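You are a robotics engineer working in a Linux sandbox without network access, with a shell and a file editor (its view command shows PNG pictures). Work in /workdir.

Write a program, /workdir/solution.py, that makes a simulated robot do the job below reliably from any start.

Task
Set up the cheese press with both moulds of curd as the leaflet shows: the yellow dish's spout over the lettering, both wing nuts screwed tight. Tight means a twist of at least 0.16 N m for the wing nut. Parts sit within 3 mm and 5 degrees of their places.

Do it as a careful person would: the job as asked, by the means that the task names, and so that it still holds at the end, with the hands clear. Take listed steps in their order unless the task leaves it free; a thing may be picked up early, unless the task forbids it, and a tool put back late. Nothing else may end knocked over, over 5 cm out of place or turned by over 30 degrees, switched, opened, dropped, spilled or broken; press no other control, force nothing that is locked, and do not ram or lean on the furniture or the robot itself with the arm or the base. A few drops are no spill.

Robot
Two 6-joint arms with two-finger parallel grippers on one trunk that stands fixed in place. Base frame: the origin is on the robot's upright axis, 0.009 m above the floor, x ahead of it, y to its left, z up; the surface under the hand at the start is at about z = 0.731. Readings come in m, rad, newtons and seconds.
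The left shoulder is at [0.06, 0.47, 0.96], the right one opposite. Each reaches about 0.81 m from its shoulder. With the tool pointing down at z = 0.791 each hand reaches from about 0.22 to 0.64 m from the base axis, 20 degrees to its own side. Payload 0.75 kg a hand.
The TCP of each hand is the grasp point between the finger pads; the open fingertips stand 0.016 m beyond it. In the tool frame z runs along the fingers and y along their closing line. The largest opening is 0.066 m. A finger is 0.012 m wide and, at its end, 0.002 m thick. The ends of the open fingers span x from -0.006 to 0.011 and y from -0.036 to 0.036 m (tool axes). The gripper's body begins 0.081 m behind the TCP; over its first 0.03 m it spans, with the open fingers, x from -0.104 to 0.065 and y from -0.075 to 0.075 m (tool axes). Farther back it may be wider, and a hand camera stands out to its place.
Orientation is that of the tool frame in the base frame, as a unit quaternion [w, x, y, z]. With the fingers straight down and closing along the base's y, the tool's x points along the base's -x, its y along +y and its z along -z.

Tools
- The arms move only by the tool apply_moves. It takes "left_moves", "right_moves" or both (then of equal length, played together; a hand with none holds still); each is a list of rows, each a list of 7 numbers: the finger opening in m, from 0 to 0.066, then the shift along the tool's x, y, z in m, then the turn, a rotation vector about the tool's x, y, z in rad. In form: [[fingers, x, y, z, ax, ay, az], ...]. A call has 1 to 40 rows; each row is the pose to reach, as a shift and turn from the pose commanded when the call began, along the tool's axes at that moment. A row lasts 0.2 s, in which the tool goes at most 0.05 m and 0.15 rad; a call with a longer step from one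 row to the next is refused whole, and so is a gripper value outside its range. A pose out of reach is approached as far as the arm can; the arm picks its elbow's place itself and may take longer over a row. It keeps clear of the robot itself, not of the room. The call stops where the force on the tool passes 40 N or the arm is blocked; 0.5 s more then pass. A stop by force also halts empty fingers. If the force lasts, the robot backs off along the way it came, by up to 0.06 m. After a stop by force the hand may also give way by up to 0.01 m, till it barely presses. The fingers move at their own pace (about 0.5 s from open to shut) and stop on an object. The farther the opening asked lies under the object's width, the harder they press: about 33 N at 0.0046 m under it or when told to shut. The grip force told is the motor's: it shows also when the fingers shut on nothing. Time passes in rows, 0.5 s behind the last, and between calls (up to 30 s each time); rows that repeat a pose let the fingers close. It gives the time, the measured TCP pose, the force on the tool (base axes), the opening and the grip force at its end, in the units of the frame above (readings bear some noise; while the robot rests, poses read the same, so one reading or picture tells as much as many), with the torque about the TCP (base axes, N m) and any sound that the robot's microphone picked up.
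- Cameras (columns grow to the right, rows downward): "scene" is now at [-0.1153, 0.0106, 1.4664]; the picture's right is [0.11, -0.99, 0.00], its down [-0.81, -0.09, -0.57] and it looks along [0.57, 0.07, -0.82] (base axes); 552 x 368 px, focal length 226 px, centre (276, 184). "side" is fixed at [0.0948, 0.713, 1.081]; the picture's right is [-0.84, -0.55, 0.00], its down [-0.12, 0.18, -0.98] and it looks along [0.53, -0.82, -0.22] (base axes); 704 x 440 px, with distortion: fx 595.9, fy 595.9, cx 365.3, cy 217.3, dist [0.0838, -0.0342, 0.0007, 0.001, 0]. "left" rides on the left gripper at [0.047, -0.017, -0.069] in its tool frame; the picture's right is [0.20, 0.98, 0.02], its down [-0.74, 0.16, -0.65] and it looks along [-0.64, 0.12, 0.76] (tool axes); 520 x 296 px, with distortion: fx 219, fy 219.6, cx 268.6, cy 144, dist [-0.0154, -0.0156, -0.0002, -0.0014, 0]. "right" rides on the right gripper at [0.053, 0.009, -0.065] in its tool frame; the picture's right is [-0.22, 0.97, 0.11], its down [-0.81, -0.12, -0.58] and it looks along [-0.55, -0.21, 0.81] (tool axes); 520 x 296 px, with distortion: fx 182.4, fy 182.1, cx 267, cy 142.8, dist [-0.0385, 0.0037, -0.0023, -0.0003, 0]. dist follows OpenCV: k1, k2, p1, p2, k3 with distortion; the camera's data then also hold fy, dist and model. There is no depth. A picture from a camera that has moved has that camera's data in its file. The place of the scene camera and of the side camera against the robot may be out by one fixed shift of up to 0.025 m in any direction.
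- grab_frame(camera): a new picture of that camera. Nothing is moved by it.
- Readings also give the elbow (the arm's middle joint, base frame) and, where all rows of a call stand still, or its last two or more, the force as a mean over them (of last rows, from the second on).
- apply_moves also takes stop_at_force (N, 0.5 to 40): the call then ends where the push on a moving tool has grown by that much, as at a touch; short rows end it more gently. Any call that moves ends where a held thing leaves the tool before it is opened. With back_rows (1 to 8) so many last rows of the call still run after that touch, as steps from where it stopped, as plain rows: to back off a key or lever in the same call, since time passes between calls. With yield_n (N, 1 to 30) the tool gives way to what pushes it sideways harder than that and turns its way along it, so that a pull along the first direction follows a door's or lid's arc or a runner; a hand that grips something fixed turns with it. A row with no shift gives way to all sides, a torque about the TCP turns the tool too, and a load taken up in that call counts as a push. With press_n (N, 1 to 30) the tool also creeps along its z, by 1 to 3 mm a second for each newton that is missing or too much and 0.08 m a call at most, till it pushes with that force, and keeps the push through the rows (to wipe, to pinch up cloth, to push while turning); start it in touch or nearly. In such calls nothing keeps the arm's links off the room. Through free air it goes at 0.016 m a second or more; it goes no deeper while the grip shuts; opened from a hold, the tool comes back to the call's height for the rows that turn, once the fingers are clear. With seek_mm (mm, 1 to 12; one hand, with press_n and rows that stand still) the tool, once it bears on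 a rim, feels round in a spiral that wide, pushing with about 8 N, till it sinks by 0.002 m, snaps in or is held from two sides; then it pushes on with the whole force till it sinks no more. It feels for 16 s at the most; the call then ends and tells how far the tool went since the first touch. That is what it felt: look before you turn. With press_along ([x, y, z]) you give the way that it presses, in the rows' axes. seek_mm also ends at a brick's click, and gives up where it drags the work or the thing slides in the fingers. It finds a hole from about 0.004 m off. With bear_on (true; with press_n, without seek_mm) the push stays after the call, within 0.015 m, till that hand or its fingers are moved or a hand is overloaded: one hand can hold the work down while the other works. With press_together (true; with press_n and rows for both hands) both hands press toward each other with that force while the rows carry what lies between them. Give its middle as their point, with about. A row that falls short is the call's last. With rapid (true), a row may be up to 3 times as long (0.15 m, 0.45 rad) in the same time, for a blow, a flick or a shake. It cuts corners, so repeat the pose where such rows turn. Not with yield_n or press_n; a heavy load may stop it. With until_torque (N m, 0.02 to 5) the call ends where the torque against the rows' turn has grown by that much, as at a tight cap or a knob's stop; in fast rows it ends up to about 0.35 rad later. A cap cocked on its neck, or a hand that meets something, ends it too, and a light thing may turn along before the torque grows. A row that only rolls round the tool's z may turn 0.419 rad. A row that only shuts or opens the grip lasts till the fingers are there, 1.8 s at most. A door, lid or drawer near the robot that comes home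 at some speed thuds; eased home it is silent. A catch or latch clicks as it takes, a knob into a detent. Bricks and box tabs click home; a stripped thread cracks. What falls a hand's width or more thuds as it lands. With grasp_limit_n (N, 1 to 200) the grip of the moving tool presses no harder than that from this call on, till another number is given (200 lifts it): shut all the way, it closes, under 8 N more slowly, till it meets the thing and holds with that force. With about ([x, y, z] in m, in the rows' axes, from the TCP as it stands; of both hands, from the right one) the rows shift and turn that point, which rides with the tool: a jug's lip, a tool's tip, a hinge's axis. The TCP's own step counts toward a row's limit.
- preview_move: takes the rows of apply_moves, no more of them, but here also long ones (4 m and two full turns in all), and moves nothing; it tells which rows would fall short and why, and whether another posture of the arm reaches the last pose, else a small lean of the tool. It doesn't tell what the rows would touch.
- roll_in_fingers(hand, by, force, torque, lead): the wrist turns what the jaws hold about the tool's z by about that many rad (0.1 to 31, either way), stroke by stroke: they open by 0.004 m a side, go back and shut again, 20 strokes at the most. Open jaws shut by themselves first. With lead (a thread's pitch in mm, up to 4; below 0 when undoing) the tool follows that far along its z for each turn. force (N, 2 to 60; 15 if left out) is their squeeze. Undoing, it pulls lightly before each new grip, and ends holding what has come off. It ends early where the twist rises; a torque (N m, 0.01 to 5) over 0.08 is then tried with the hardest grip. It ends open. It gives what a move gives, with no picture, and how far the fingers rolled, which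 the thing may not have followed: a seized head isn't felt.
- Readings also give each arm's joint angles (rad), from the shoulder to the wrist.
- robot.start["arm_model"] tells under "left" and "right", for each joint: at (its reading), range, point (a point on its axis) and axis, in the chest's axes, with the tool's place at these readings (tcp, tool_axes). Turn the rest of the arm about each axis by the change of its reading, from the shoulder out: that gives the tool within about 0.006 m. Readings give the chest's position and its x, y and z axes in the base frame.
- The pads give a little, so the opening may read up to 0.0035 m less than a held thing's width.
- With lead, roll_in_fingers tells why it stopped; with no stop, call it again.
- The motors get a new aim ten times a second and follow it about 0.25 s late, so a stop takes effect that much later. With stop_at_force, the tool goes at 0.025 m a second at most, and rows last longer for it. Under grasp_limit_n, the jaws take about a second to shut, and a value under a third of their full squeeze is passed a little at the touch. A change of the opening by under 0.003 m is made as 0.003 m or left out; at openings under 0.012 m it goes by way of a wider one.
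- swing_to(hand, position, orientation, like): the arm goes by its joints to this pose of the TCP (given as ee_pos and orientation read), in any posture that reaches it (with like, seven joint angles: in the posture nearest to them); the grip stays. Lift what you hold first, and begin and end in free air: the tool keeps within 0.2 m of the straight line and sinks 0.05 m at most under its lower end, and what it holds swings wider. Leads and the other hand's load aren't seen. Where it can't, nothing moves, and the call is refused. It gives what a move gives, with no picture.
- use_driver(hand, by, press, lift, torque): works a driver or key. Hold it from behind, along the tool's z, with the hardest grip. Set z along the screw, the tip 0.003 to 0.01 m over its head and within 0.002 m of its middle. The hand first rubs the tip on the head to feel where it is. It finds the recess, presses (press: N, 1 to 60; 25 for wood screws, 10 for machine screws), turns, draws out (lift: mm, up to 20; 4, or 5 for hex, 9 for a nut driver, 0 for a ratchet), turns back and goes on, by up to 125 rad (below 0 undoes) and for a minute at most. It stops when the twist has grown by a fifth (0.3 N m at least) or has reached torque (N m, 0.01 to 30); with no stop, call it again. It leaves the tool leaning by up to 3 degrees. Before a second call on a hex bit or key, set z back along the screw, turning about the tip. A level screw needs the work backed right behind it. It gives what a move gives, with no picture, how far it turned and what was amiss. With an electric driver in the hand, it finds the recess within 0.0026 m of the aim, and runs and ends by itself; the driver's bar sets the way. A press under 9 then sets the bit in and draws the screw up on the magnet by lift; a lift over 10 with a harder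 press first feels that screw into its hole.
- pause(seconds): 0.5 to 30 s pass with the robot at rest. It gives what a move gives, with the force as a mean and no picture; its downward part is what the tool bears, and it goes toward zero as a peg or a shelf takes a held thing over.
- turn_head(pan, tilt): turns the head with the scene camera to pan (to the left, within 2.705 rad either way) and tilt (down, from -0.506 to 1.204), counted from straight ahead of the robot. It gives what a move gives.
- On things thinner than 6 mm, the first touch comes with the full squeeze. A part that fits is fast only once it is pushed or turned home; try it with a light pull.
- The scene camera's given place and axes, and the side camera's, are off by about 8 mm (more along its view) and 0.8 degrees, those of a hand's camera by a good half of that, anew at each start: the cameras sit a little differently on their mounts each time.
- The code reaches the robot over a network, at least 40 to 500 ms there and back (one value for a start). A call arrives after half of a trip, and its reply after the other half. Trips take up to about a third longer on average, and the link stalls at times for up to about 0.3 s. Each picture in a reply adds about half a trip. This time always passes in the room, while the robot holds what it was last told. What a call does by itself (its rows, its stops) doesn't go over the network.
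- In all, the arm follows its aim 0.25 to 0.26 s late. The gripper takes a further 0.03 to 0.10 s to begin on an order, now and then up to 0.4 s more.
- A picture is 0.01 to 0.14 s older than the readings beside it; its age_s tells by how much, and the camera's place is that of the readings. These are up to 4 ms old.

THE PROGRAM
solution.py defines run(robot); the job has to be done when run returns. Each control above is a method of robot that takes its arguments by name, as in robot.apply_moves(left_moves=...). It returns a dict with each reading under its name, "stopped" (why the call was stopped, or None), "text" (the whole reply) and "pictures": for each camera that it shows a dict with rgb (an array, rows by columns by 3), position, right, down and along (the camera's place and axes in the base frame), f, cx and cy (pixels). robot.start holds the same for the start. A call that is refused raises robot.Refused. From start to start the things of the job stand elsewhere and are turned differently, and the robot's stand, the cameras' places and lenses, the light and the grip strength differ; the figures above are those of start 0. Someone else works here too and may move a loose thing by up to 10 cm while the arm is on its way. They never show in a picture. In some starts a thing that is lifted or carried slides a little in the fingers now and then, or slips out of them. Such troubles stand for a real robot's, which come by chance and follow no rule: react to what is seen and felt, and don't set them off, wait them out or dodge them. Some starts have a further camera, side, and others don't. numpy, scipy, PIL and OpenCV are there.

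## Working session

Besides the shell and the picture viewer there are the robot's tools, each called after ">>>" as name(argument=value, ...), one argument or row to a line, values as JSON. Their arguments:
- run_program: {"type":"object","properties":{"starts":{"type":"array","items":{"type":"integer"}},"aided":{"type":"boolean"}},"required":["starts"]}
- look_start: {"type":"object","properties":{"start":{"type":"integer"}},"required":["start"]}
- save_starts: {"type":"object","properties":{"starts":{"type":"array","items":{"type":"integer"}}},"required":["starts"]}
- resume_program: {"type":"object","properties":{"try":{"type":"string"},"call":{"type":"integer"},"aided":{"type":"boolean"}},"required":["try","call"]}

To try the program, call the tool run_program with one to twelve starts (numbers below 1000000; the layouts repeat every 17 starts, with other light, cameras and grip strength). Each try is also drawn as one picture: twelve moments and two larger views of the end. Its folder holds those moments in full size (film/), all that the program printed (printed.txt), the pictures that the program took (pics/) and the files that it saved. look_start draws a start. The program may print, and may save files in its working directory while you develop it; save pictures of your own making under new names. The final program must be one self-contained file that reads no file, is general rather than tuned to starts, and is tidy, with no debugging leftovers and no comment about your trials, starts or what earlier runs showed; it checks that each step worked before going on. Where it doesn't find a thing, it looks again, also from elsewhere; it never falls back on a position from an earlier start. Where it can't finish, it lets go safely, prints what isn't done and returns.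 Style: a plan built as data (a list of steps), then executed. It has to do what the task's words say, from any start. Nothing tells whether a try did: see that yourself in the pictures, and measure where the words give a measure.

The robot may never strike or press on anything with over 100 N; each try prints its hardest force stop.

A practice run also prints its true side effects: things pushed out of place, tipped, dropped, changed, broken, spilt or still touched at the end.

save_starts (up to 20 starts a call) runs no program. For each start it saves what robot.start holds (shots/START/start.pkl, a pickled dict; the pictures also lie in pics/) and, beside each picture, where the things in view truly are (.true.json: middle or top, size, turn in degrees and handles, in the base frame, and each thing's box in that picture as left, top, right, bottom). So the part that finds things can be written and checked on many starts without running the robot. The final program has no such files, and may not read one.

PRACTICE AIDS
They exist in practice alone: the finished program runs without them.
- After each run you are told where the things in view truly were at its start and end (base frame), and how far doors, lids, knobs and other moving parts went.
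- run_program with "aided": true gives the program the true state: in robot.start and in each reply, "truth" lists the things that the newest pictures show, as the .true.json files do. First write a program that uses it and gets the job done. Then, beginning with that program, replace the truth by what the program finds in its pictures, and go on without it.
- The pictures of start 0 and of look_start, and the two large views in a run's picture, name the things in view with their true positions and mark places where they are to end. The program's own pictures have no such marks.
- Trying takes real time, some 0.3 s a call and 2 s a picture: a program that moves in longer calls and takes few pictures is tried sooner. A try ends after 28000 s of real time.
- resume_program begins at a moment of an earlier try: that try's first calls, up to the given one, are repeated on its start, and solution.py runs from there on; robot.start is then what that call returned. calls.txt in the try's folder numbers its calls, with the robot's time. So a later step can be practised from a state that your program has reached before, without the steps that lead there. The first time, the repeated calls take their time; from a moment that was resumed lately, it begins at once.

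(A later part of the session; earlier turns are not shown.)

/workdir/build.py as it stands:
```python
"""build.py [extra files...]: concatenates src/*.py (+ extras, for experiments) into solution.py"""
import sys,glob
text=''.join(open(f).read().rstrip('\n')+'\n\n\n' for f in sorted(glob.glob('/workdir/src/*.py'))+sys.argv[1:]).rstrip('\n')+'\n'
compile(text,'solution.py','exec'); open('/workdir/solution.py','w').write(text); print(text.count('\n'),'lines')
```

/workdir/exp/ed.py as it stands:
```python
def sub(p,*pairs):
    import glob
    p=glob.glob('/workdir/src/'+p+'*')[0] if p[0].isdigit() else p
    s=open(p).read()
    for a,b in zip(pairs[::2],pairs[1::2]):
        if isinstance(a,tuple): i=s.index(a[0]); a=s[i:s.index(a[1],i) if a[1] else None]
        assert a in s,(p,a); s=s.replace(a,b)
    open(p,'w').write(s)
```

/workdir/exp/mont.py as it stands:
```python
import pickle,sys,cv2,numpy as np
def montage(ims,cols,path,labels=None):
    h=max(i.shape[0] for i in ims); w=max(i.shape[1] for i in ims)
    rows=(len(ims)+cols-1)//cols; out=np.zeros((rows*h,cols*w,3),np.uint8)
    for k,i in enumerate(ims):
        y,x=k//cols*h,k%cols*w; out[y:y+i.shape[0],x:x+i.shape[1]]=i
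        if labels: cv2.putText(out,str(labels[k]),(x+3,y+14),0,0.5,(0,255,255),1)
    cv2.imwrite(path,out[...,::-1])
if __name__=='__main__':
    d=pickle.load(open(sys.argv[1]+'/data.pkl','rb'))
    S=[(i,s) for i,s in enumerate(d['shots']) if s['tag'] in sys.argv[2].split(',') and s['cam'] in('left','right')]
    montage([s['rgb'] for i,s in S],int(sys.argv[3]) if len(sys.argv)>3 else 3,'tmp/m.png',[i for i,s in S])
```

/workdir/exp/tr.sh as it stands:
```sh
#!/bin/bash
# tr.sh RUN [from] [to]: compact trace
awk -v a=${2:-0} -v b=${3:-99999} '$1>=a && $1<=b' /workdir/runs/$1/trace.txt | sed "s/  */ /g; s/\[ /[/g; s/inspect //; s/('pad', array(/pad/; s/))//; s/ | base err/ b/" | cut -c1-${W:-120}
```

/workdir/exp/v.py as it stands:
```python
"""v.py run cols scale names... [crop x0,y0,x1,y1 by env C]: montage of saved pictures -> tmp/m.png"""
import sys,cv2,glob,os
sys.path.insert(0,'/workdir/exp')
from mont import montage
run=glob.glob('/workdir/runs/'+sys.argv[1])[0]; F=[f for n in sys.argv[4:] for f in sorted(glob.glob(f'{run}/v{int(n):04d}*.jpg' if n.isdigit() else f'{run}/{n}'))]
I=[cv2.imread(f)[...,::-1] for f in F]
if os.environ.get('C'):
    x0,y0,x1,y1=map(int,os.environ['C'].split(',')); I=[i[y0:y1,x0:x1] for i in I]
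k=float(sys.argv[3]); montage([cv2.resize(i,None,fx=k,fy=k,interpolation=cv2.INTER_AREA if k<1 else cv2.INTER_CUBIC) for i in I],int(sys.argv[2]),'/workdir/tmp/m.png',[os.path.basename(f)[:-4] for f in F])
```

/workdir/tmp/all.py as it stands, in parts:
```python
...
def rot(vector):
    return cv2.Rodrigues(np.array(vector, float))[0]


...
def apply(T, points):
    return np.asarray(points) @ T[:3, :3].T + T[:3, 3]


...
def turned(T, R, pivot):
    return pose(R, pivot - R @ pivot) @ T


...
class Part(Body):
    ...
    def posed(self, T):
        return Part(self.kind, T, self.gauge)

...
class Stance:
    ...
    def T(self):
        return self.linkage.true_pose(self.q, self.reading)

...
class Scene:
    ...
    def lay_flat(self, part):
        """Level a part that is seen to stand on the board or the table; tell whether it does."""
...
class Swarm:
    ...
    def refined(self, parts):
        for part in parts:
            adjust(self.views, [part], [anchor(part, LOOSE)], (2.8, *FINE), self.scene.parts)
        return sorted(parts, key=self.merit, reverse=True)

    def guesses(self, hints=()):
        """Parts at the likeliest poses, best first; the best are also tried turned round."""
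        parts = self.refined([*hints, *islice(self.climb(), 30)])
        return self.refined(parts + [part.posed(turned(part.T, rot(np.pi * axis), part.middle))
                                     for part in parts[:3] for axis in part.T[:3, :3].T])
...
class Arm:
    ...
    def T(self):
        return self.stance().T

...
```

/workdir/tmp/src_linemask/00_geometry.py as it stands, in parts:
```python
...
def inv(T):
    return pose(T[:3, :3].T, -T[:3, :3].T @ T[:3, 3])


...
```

```bash
cd /workdir && W=150 exp/tr.sh 034_start44 125 235 | head -60; W=150 exp/tr.sh 034_start44 485 557 | head -30; ls runs/034_start44 | grep -E "^v0(1[3-9]|2[0-3]|5[0-5])" | tr '\n' ' '
```

```text
125 SEARCH mould 8 [(4, 114, 0.54)] [([0.495, 0.087, 0.83], 149.0, 65)]
125 FOUND mould [498.2 89.9 830.6] 114 press [-59.5 18.3 80. ]
125 == transfer mould right pad [0. 0. 51.4] lean 39 cant 5 cost 5.5 
128 locate mould 0.49 err [3.2 3.1 1.8] tilt 113.7/65 w 65.7 
130 locate mould 0.44 err [3.3 3.5 0.5] tilt 113.9/65 w 65.7 
135 locate mould 0.42 err [4. 3.9 -0.9] tilt 114.3/66 w 55.2 pad[0.7, 0.2, 55.2]
137 locate mould 0.39 err [3.5 3.3 2.8] tilt 1.2/178 w 55.2 pad[-0.5, -0.9, 53.7]
142 mould 0.47 [-39.8 0.6 55.2] 60.1 err [3.9 4.1 1.6] tilt 0.4/179 b [4.1 3.4 1.4]
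142 locate mould 0.42 err [3.9 4. 1.9] tilt 0.3/179 w 55.2 pad[-0.5, -0.9, 53.7]
142 mould 0.46 [-39.8 0.6 55.3] 60.1 err [3.9 4.1 1.6] tilt 0.4/179 b [4. 3.4 1.3]
145 mould 0.48 [-42. 1.1 48.7] 60.0 err [4.6 4.1 2.2] tilt 0.5/179 b [4. 3.6 1.2]
145 locate mould 0.44 err [4.6 4.1 2.3] tilt 0.6/179 w 55.2 pad[-0.4, -0.8, 53.9]
145 mould 0.48 [-42. 1.2 48.7] 60.0 err [4.6 4.1 2.2] tilt 0.5/179 b [3.9 3.5 1.3]
148 mould 0.44 [-44.2 2.4 44.5] 59.8 err [4.6 3.8 2.1] tilt 0.4/179 b [4. 4. 1.1]
148 locate mould 0.43 err [4.4 3.7 2.2] tilt 0.4/179 w 55.2 pad[-0.5, -1. , 53.7]
148 mould 0.44 [-44.4 2.3 44.5] 59.7 err [4.5 3.8 2.2] tilt 0.4/179 b [3.9 3.7 1.2]
151 mould 0.44 [-44.7 1.4 52.1] 59.6 err [3.4 3.8 2.1] tilt 0.8/179 b [3.6 3.5 0.9]
151 locate mould 0.4 err [3.3 3.7 2.1] tilt 0.9/179 w 55.2 pad[-0.8, -1. , 53.8]
151 mould 0.43 [-44.9 1.4 52.1] 59.4 err [3.4 3.8 2. ] tilt 0.8/179 b [3.6 3.3 0.8]
156 mould 0.46 [-43.3 0.6 47. ] 59.5 err [3.6 3.3 1.4] tilt 0.4/179 b [3.7 3.2 1.1]
156 locate mould 0.46 err [4.1 3.5 0.6] tilt 0.4/179 w 55.2 pad[-0.2, -0.6, 54.7]
156 mould 0.46 [-43.2 0.6 47. ] 59.4 err [3.6 3.3 1.4] tilt 0.4/179 b [3.7 3.2 1.1]
159 mould 0.41 [-47.8 3.4 44.8] 59.1 err [3.6 4.2 2.5] tilt 1.2/180 b [3.9 3.3 1.4]
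159 locate mould 0.43 err [3.3 4.1 2.7] tilt 1.2/180 w 55.2 pad[-0.7, -1.1, 53.6]
159 mould 0.42 [-47.8 3.4 44.8] 59.1 err [3.6 4.2 2.5] tilt 1.2/180 b [3.9 3.3 1.3]
162 mould 0.43 [-47.7 3.2 57.3] 59.1 err [3.4 3.8 1.5] tilt 1.3/180 b [3.8 3.2 1.2]
162 locate mould 0.43 err [3.3 3.7 1.3] tilt 0.9/180 w 55.2 pad[-0.6, -0.9, 54.1]
162 mould 0.43 [-47.7 3.1 57.3] 59.0 err [3.4 3.8 1.5] tilt 1.3/180 b [3.9 3.2 1.2]
165 mould 0.45 [-44.6 1.2 49.4] 59.1 err [4.1 4.1 1.7] tilt 0.2/179 b [3.8 2.9 1.1]
165 locate mould 0.45 err [4.4 4.2 0.7] tilt 0.4/179 w 55.2 pad[-0.2, -0.6, 54.8]
165 mould 0.45 [-44.5 1.2 49.4] 59.0 err [4.1 4.1 1.7] tilt 0.3/179 b [3.8 2.9 1.1]
168 mould 0.42 [-46.5 4.6 44.8] 58.8 err [3.8 3.9 2.3] tilt 1.2/180 b [3.8 3. 1.1]
168 locate mould 0.43 err [3.7 3.8 2.5] tilt 1.2/180 w 55.2 pad[-0.6, -1.1, 53.6]
168 mould 0.42 [-46.5 4.6 44.8] 58.8 err [3.8 3.9 2.3] tilt 1.2/180 b [3.8 3. 1.1]
171 mould 0.46 [-45.1 6.2 56.4] 58.2 err [4.3 3.7 1.4] tilt 1.3/179 b [3.8 3. 1.1]
171 locate mould 0.44 err [4. 3.5 1.7] tilt 1.3/179 w 55.2 pad[-0.6, -1.1, 53.6]
171 mould 0.46 [-45.2 6.2 56.4] 58.2 err [4.3 3.7 1.4] tilt 1.3/179 b [3.9 2.9 1.1]
174 mould 0.46 [-44.7 0.3 47.4] 58.5 err [3.5 3.2 2. ] tilt 0.4/179 b [4. 2.9 1.3]
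174 locate mould 0.46 err [3.6 3.2 1.9] tilt 0.4/179 w 55.2 pad[-0.6, -1. , 53.7]
174 mould 0.46 [-44.6 0.2 47.5] 58.7 err [3.5 3.2 2. ] tilt 0.4/179 b [4. 3. 1.2]
177 mould 0.42 [-46.9 4.4 44.8] 58.4 err [3.7 3.3 2.2] tilt 0.8/180 b [3.9 2.8 1. ]
177 locate mould 0.43 err [3.6 3.3 2.3] tilt 0.9/180 w 55.2 pad[-0.6, -1. , 53.8]
177 mould 0.42 [-46.9 4.4 44.8] 58.4 err [3.7 3.3 2.2] tilt 0.8/180 b [3.9 2.8 1. ]
180 mould 0.44 [-47.3 5. 59.6] 58.4 err [3.9 3.2 1.5] tilt 1.3/180 b [3.5 2.6 1. ]
180 locate mould 0.43 err [3.7 3.1 1.5] tilt 1.1/180 w 55.2 pad[-0.7, -1.1, 53.6]
180 mould 0.44 [-47.3 5. 59.6] 58.4 err [3.8 3.2 1.5] tilt 1.3/180 b [3.6 2.6 1.1]
183 mould 0.48 [-44.3 1.5 49.6] 58.3 err [3.3 3.6 1.9] tilt 0.2/179 b [3.7 2.9 0.2]
183 locate mould 0.46 err [3.3 3.5 2.2] tilt 0.1/179 w 55.2 pad[-0.5, -0.9, 53.7]
183 mould 0.48 [-44.3 1.5 49.6] 58.2 err [3.3 3.6 1.9] tilt 0.2/179 b [3.6 2.9 0.2]
186 mould 0.46 [-48.5 3.3 44.9] 58.1 err [3.3 3.6 2.4] tilt 1.0/180 b [3.9 2.9 1.1]
186 locate mould 0.47 err [3.3 3.6 2.4] tilt 1.1/180 w 55.2 pad[-0.6, -1. , 53.7]
186 mould 0.46 [-48.5 3.3 44.9] 58.2 err [3.3 3.6 2.4] tilt 1.0/180 b [3.9 3. 1.1]
189 mould 0.47 [-48.8 4. 59.1] 58.3 err [3.7 3.7 1.8] tilt 1.5/179 b [3.6 3. 0.9]
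189 locate mould 0.43 err [3.4 3.4 2. ] tilt 1.2/179 w 55.2 pad[-0.7, -1.2, 53.5]
189 mould 0.48 [-48.8 4. 59.1] 58.2 err [3.7 3.7 1.8] tilt 1.5/179 b [3.6 3. 0.9]
192 mould 0.48 [-44.9 1.2 50.1] 58.1 err [4.1 3.4 2.2] tilt 0.2/179 b [3.9 3. 0.1]
192 locate mould 0.46 err [4. 3.4 2.5] tilt 0.4/179 w 55.2 pad[-0.6, -0.9, 53.7]
192 mould 0.48 [-45. 1.1 50.1] 58.1 err [4.1 3.4 2.2] tilt 0.2/179 b [3.9 2.9 0.2]
195 mould 0.48 [-45.1 2.6 45.3] 57.9 err [4. 4.3 1.9] tilt 2.4/177 b [4. 2.9 1.3]
195 locate mould 0.46 err [3.7 4.1 1.9] tilt 2.8/177 w 55.2 pad[-0.6, -1.2, 54.2]
485 SEARCH follower 8 [(4, 108, 0.62)] [([0.521, 0.18, 0.772], -66.0, 110)]
485 FOUND follower [524.2 182.8 772.6] 108 press [-150.3 54.5 19.8]
485 == transfer follower left pad [0. 0. 32.] lean 8 cant 0 cost 0.5 
487 locate follower 0.8 err [2.5 2.8 0.2] tilt 0.2/0 w 36.9 
490 locate follower 0.81 err [2.2 2.6 0.3] tilt 0.3/0 w 36.9 
494 locate follower 0.8 err [2.1 3.2 -0.6] tilt 0.7/0 w 23.7 pad[-0.1, 0.1, 32.7]
496 locate follower 0.71 err [2.1 2.8 0.5] tilt 1.4/1 w 23.7 pad[-0.5, -0.1, 31.9]
501 follower 0.76 [-44.1 1.9 121.8] 49.9 err [2.6 2.4 0.2] tilt 1.4/1 b [3. 2.9 0.3]
506 follower 0.78 [-43.5 1.7 115.9] 49.9 err [2.9 3.3 -0.7] tilt 0.1/0 b [3.1 3.2 0. ]
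509 follower 0.82 [-41.4 1.7 109.9] 49.6 err [3.3 3. -0.1] tilt 0.2/0 b [3.3 3. 0.5]
512 follower 0.78 [-42.3 1.3 122. ] 49.7 err [2.4 2.5 -0.3] tilt 0.2/0 b [2.8 2.7 0.5]
515 follower 0.8 [-42.2 0.1 115.6] 49.6 err [2.5 2.7 0.3] tilt 0.2/0 b [3. 3.1 0.4]
518 follower 0.82 [-43.3 3.5 109.9] 49.5 err [2.8 2.9 -0.3] tilt 0.1/0 b [3.2 2.9 0.3]
521 follower 0.77 [-43.8 3.1 122.1] 49.7 err [3.1 3.2 -0.4] tilt 0.0/0 b [3. 2.7 0.4]
524 follower 0.79 [-42.8 0.8 115.4] 49.7 err [3.1 3.3 0.1] tilt 0.3/0 b [3.1 3. 0.4]
527 follower 0.82 [-40.1 0.9 110.2] 49.4 err [2.4 2.7 -0.1] tilt 0.3/0 b [3.1 3. 0.3]
530 follower 0.77 [-40.3 -0.1 123.2] 49.1 err [2.7 2.5 -0.2] tilt 0.4/0 b [3.2 2.6 0.6]
534 follower 0.79 [-43. 2. 116.] 49.1 err [3.1 2.5 -0.4] tilt 0.4/0 b [2.9 2.8 0.3]
537 follower 0.82 [-40.4 1.1 110. ] 48.7 err [2.6 3. -0.2] tilt 0.3/0 b [3.1 2.8 0.3]
540 follower 0.79 [-40.1 1. 123.2] 48.5 err [2.5 2.8 0.7] tilt 0.5/0 b [3. 2.9 0.3]
543 follower 0.78 [-44.2 1.6 113.9] 48.5 err [2.6 3.2 -0.2] tilt 0.2/0 b [2.9 2.5 0.5]
546 follower 0.81 [-39.6 1.8 110.2] 48.1 err [2.4 3.3 0.1] tilt 0.4/0 b [3.1 2.9 0.4]
549 follower 0.79 [-39.3 2.2 122.2] 48.3 err [2.8 3. 0. ] tilt 0.2/0 b [3.1 2.9 0.6]
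553 follower 0.8 [-41.8 1.1 117.8] 48.2 err [2.3 3.2 0.4] tilt 0.3/0 b [2.9 2.8 0.3]
556 follower 0.8 [-41.4 3.8 110.1] 47.8 err [3.1 3.1 -0.2] tilt 0.4/0 b [3.2 2.8 0.2]
557 SETBACK Setback('the follower does not go in') ['fit:1992', 'insert:1965']
v0130.jpg v0135.jpg v0137.jpg v0142.jpg v0142a.jpg v0142b.jpg v0145.jpg v0145a.jpg v0145b.jpg v0148.jpg v0148a.jpg v0148b.jpg v0151.jpg v0151a.jpg v0151b.jpg v0156.jpg v0156a.jpg v0156b.jpg v0159.jpg v0159a.jpg v0159b.jpg v0162.jpg v0162a.jpg v0162b.jpg v0165.jpg v0165a.jpg v0165b.jpg v0168.jpg v0168a.jpg v0168b.jpg v0171.jpg v0171a.jpg v0171b.jpg v0174.jpg v0174a.jpg v0174b.jpg v0177.jpg v0177a.jpg v0177b.jpg v0180.jpg v0180a.jpg v0180b.jpg v0183.jpg v0183a.jpg v0183b.jpg v0186.jpg v0186a.jpg v0186b.jpg v0189.jpg v0189a.jpg v0189b.jpg v0192.jpg v0192a.jpg v0192b.jpg v0195.jpg v0195a.jpg v0195b.jpg v0210.jpg v0212.jpg v0218.jpg v0220.jpg v0225a.jpg v0225b.jpg v0228.jpg v0228a.jpg v0228b.jpg v0231.jpg v0231a.jpg v0231b.jpg v0235a.jpg v0235b.jpg v0239.jpg v0501a.jpg v0501b.jpg v0506a.jpg v0506b.jpg v0509a.jpg v0509b.jpg v0512a.jpg v0512b.jpg v0515a.jpg v0515b.jpg v0518a.jpg v0518b.jpg v0521a.jpg v0521b.jpg v0524a.jpg v0524b.jpg v0527a.jpg v0527b.jpg v0530a.jpg v0530b.jpg v0534a.jpg v0534b.jpg v0537a.jpg v0537b.jpg v0540a.jpg v0540b.jpg v0543a.jpg v0543b.jpg v0546a.jpg v0546b.jpg v0549a.jpg v0549b.jpg v0553a.jpg v0553b.jpg v0556a.jpg v0556b.jpg 
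```

```bash
cd /workdir && W=150 exp/tr.sh 034_start44 196 236 | head -60; python exp/v.py 034_start44 3 0.5 137 225 509 && ls tmp/m.png
```

```text
196 SETBACK Setback('the mould does not go in') ['fit:1992', 'insert:1965']
205 #### stand the left mould in the dish clock 407.2 cpu 110 real 642
208 == transfer mould left pad [0. 0. 51.4] lean 9 cant 3 cost 0.2 
210 locate mould 0.44 err [5.4 3.2 6.6] tilt 3.2/180 w 66.0 
212 locate mould 0.41 err [4.8 0.4 5.9] tilt 3.1/180 w 66.0 
218 locate mould 0.46 err [2.5 3.1 -3. ] tilt 0.7/179 w 55.5 pad[-2. , 2.2, 60.3]
220 locate mould 0.46 err [3.4 2.6 -1.3] tilt 0.0/178 w 55.5 pad[-1.5, 2.4, 59.5]
225 mould 0.5 [-46.4 1.9 57.9] 70.3 err [3.6 3. -1.6] tilt 0.5/178 b [3.8 2.3 0.6]
228 mould 0.47 [-43.2 -1.7 49.3] 70.0 err [2.6 2.9 0.2] tilt 1.3/179 b [3.6 2.9 0.7]
228 locate mould 0.43 err [3.1 2.7 1.7] tilt 1.1/179 w 55.5 pad[-1.2, 2.2, 56.4]
228 mould 0.47 [-43.3 -1.6 50. ] 70.1 err [2.7 3. 0.9] tilt 1.5/179 b [3.6 3.1 0.8]
231 mould 0.48 [-42. 0.8 40.9] 69.7 err [3.8 2.7 0.8] tilt 0.6/180 b [3.9 2.7 0.4]
231 locate mould 0.45 err [4.1 2.6 0.9] tilt 0.8/180 w 55.5 pad[-1.1, 2.1, 56.3]
231 mould 0.48 [-42. 0.9 41. ] 69.6 err [3.9 2.6 0.8] tilt 0.6/180 b [3.9 2.7 0.4]
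235 mould 0.61 [-43.1 1.4 39.2] 69.6 err [3.7 3.3 -0.7] tilt 1.1/180 b [3.8 3.1 0.7]
235 #### stand the right mould in the dish clock 462.3 cpu 116 real 713
236 == transfer mould right pad [0. 0. 51.4] lean 15 cant 2 cost 1.4 
tmp/m.png
```

View /workdir/tmp/m.png

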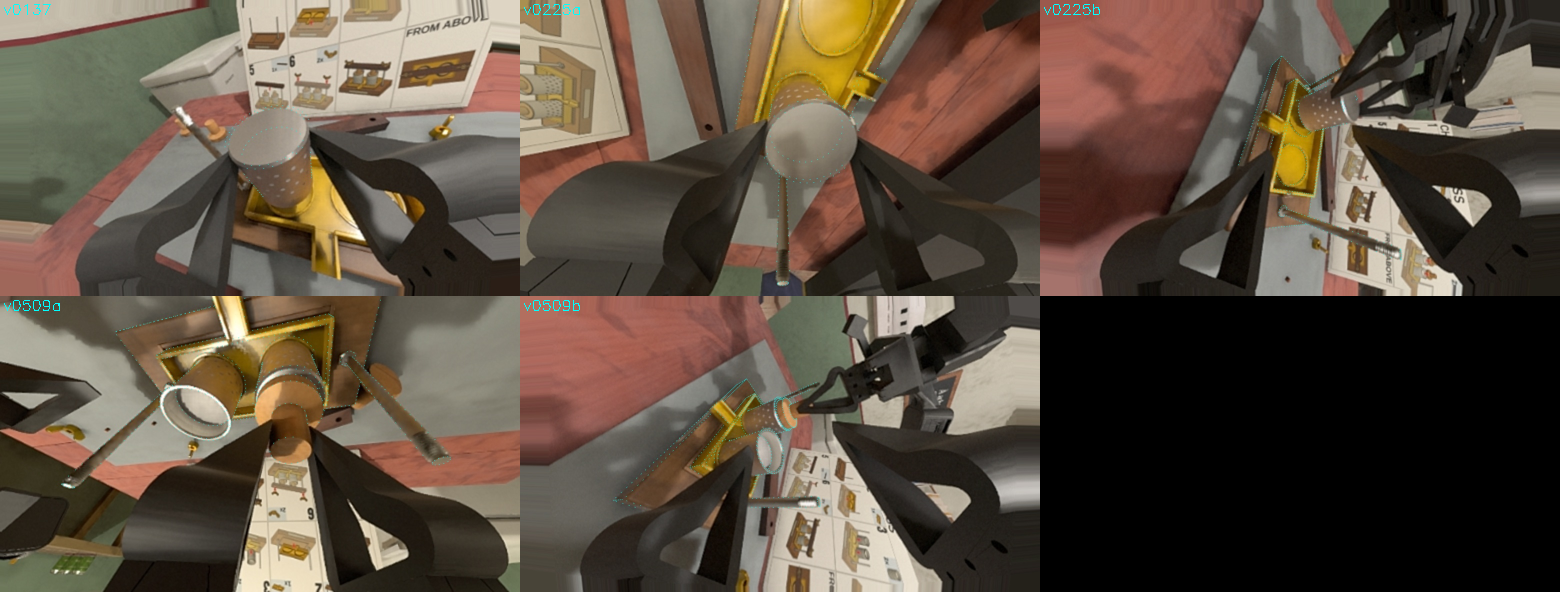

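```bash
cd /workdir/exp && python - <<'E'
from ed import sub
sub('10','''    def local(self, points):
        return apply(inv(self.T), points) / self.gauge.scale
''','''    def flipped(self, axis):
        return turned(self.T, rot(np.pi * axis), self.middle)

    def local(self, points):
        return apply(inv(self.T), points) / self.gauge.scale
''')
sub('35','''        return self.refined(parts + [part.posed(turned(part.T, rot(np.pi * axis), part.middle))
''','''        return self.refined(parts + [part.posed(part.flipped(axis))
''')
sub('60','''(22, 3), (-22, 3))]
''','''(22, 3), (-22, 3))]
        if part.kind == "mould":    # its outline is nearly the same upside down
            guesses.append(part.flipped(part.T[:3, 0]))
''')
sub('62','''        if found:
            self.scene.lay_flat(found)
''','''        if found:
            if kind == "beam" and found.T[2, 2] < 0:    # it fits either way up
                found.T = found.flipped(found.T[:3, 0])
            self.scene.lay_flat(found)
''')
E
cd /workdir && python build.py exp/harness.py exp/full.py; grep -h "####" runs/032_start33/trace.txt | cut -c1-120; for s in 40 42; do echo "=== $s"; grep -E "DROP|SETBACK|FOUND|transfer" runs/034_start$s/trace.txt | cut -c1-170 | head -24; done
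```

```text
2501 lines
0 ####  find the press and its parts clock 0.0 cpu 0 real 0
62 ####  put the dish on the base, spout over the lettering clock 86.5 cpu 46 real 186
77 ####  put the dish on the base, spout over the lettering clock 140.9 cpu 48 real 216
165 ####  stand the left mould in the dish clock 320.0 cpu 61 real 414
193 ####  stand the right mould in the dish clock 379.8 cpu 65 real 470
221 ####  put a follower on the left curd clock 434.0 cpu 68 real 527
255 ####  put a follower on the right curd clock 496.2 cpu 71 real 589
286 ####  lower the beam over the studs clock 550.2 cpu 74 real 645
337 ####  put a wing nut on the left stud clock 637.7 cpu 80 real 749
374 ####  put a wing nut on the right stud clock 709.6 cpu 85 real 822
392 ####  put a wing nut on the right stud clock 744.0 cpu 87 real 849
432 ####  screw the left wing nut tight clock 843.8 cpu 97 real 937
588 ####  screw the right wing nut tight clock 1209.4 cpu 109 real 1388
680 ####  take the hands away clock 1482.4 cpu 119 real 1743
683 #### end cpu 119 real 1749
=== 40
63 == transfer dish left pad [ 0.  38.2 13.2] lean 7 cant 0 cost 7.6 [340.   -0.  739.7]
80 == transfer dish right pad [-28.2 -38.2  14.1] lean 8 cant -0 cost 2.5 
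83 SETBACK Setback('the dish is no longer where it was') ['fit:1990', 'pick:1892']
102 FOUND dish [ 309.2 -100.2  751.2] 0 press [  18.2 -203.2   -1.1]
102 == transfer dish right pad [-28.2 -38.2  14.1] lean 15 cant -0 cost 2.5 
137 == transfer mould right pad [ 0.   0.  49.8] lean 15 cant -0 cost 0.4 
149 DROP mould [183.3 -43.8 166.5]
150 SETBACK Stopped('test drop') ['fit:1992', 'insert:1956', 'carry:1928', 'go:1854', 'travel:2486']
170 FOUND mould [ 473.9 -252.3  784.1] 0 press [183.8 -43.6  34.1]
170 == transfer mould right pad [ 0.   0.  49.8] lean 15 cant 0 cost 0.5 
197 == transfer mould right pad [ 0.   0.  49.8] lean 7 cant 0 cost 0.1 
207 DROP mould [346.   20.8 102.8]
208 SETBACK Stopped('test drop') ['fit:1992', 'insert:1956', 'carry:1928', 'go:1854', 'travel:2486']
228 FOUND mould [ 557.8 -415.6  784.1] 0 press [359.1  43.6  35.7]
228 == transfer mould right pad [ 0.   0.  49.8] lean 7 cant -0 cost 0.1 
241 DROP mould [120.2  42.9 206.6]
242 SETBACK Stopped('test drop') ['fit:1992', 'insert:1956', 'carry:1928', 'go:1854', 'travel:2486']
316 FOUND mould [ 555.7 -192.7  817.5] 1 press [121.9  43.6  70.4]
316 == transfer mould right pad [ 0.   0.  49.8] lean 22 cant 0 cost 0.9 
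344 == transfer follower left pad [ 0.  0. 31.] lean 38 cant -0 cost 2.7 
356 DROP follower [-41.5   2.  269.9]
357 SETBACK Stopped('test drop') ['fit:1992', 'insert:1956', 'carry:1928', 'go:1854', 'travel:2486']
427 == transfer follower right pad [ 0.  0. 31.] lean 30 cant 0 cost 2.5 
461 SETBACK Stopped('the right arm was stopped: stopped in row 32 (right hand): the force on the tool passed its limit at 43 N (the readings are from after the stop); the
=== 42
63 == transfer dish left pad [ 29.8 -40.4  14.9] lean 38 cant 0 cost 9.9 
75 SETBACK Setback("out of the left arm's reach") ['fit:1992', 'insert:1957', 'glide:1318', 'joints:1281']
85 == transfer dish right pad [ 29.8 -40.4  14.9] lean 2 cant 1 cost 2.8 
115 == transfer mould right pad [ 0.   0.  52.7] lean 15 cant -0 cost 0.3 
125 DROP mould [100.1 -96.9 110.6]
126 SETBACK Stopped('test drop') ['fit:1992', 'insert:1956', 'carry:1928', 'go:1854', 'travel:2486']
151 FOUND mould [323.9 -67.5 779.2] 88 press [  -3.1 -177.9   15.9]
151 == transfer mould right pad [ 0.   0.  52.7] lean 30 cant -11 cost 2.9 
162 DROP mould [-47.8 -46.2 109.8]
163 SETBACK Stopped('test drop') ['fit:1992', 'insert:1956', 'carry:1928', 'go:1854', 'travel:2486']
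185 FOUND mould [362.7 -31.2 785.5] 0 press [ -40.1 -139.4   22.2]
185 == transfer mould right pad [ 0.   0.  52.7] lean 15 cant -0 cost 0.3 
213 == transfer mould right pad [ 0.   0.  52.7] lean 0 cant -0 cost 0.0 
216 SETBACK Setback('the mould is no longer where it was') ['fit:1990', 'pick:1892']
278 FOUND mould [ 492.7 -485.2  797.4] 0 press [414.6  -2.2  33.5]
278 == transfer mould right pad [ 0.   0.  52.7] lean 15 cant 0 cost 0.3 
288 DROP mould [ 34.7   7.8 184.3]
289 SETBACK Stopped('test drop') ['fit:1992', 'insert:1956', 'carry:1928', 'go:1854', 'travel:2486']
377 FOUND mould [509.6 -88.4 841.9] 0 press [15.7  9.2 78.9]
377 == transfer mould right pad [ 0.   0.  52.7] lean 15 cant 0 cost 0.4 
391 DROP mould [ 35.6   5.8 155. ]
392 SETBACK Stopped('test drop') ['fit:1992', 'insert:1956', 'carry:1928', 'go:1854', 'travel:2486']
472 FOUND mould [ 500.8 -115.3  838.3] 0 press [42.8  0.8 75.3]
472 == transfer mould right pad [ 0.   0.  52.7] lean 0 cant 0 cost 1.6 
```

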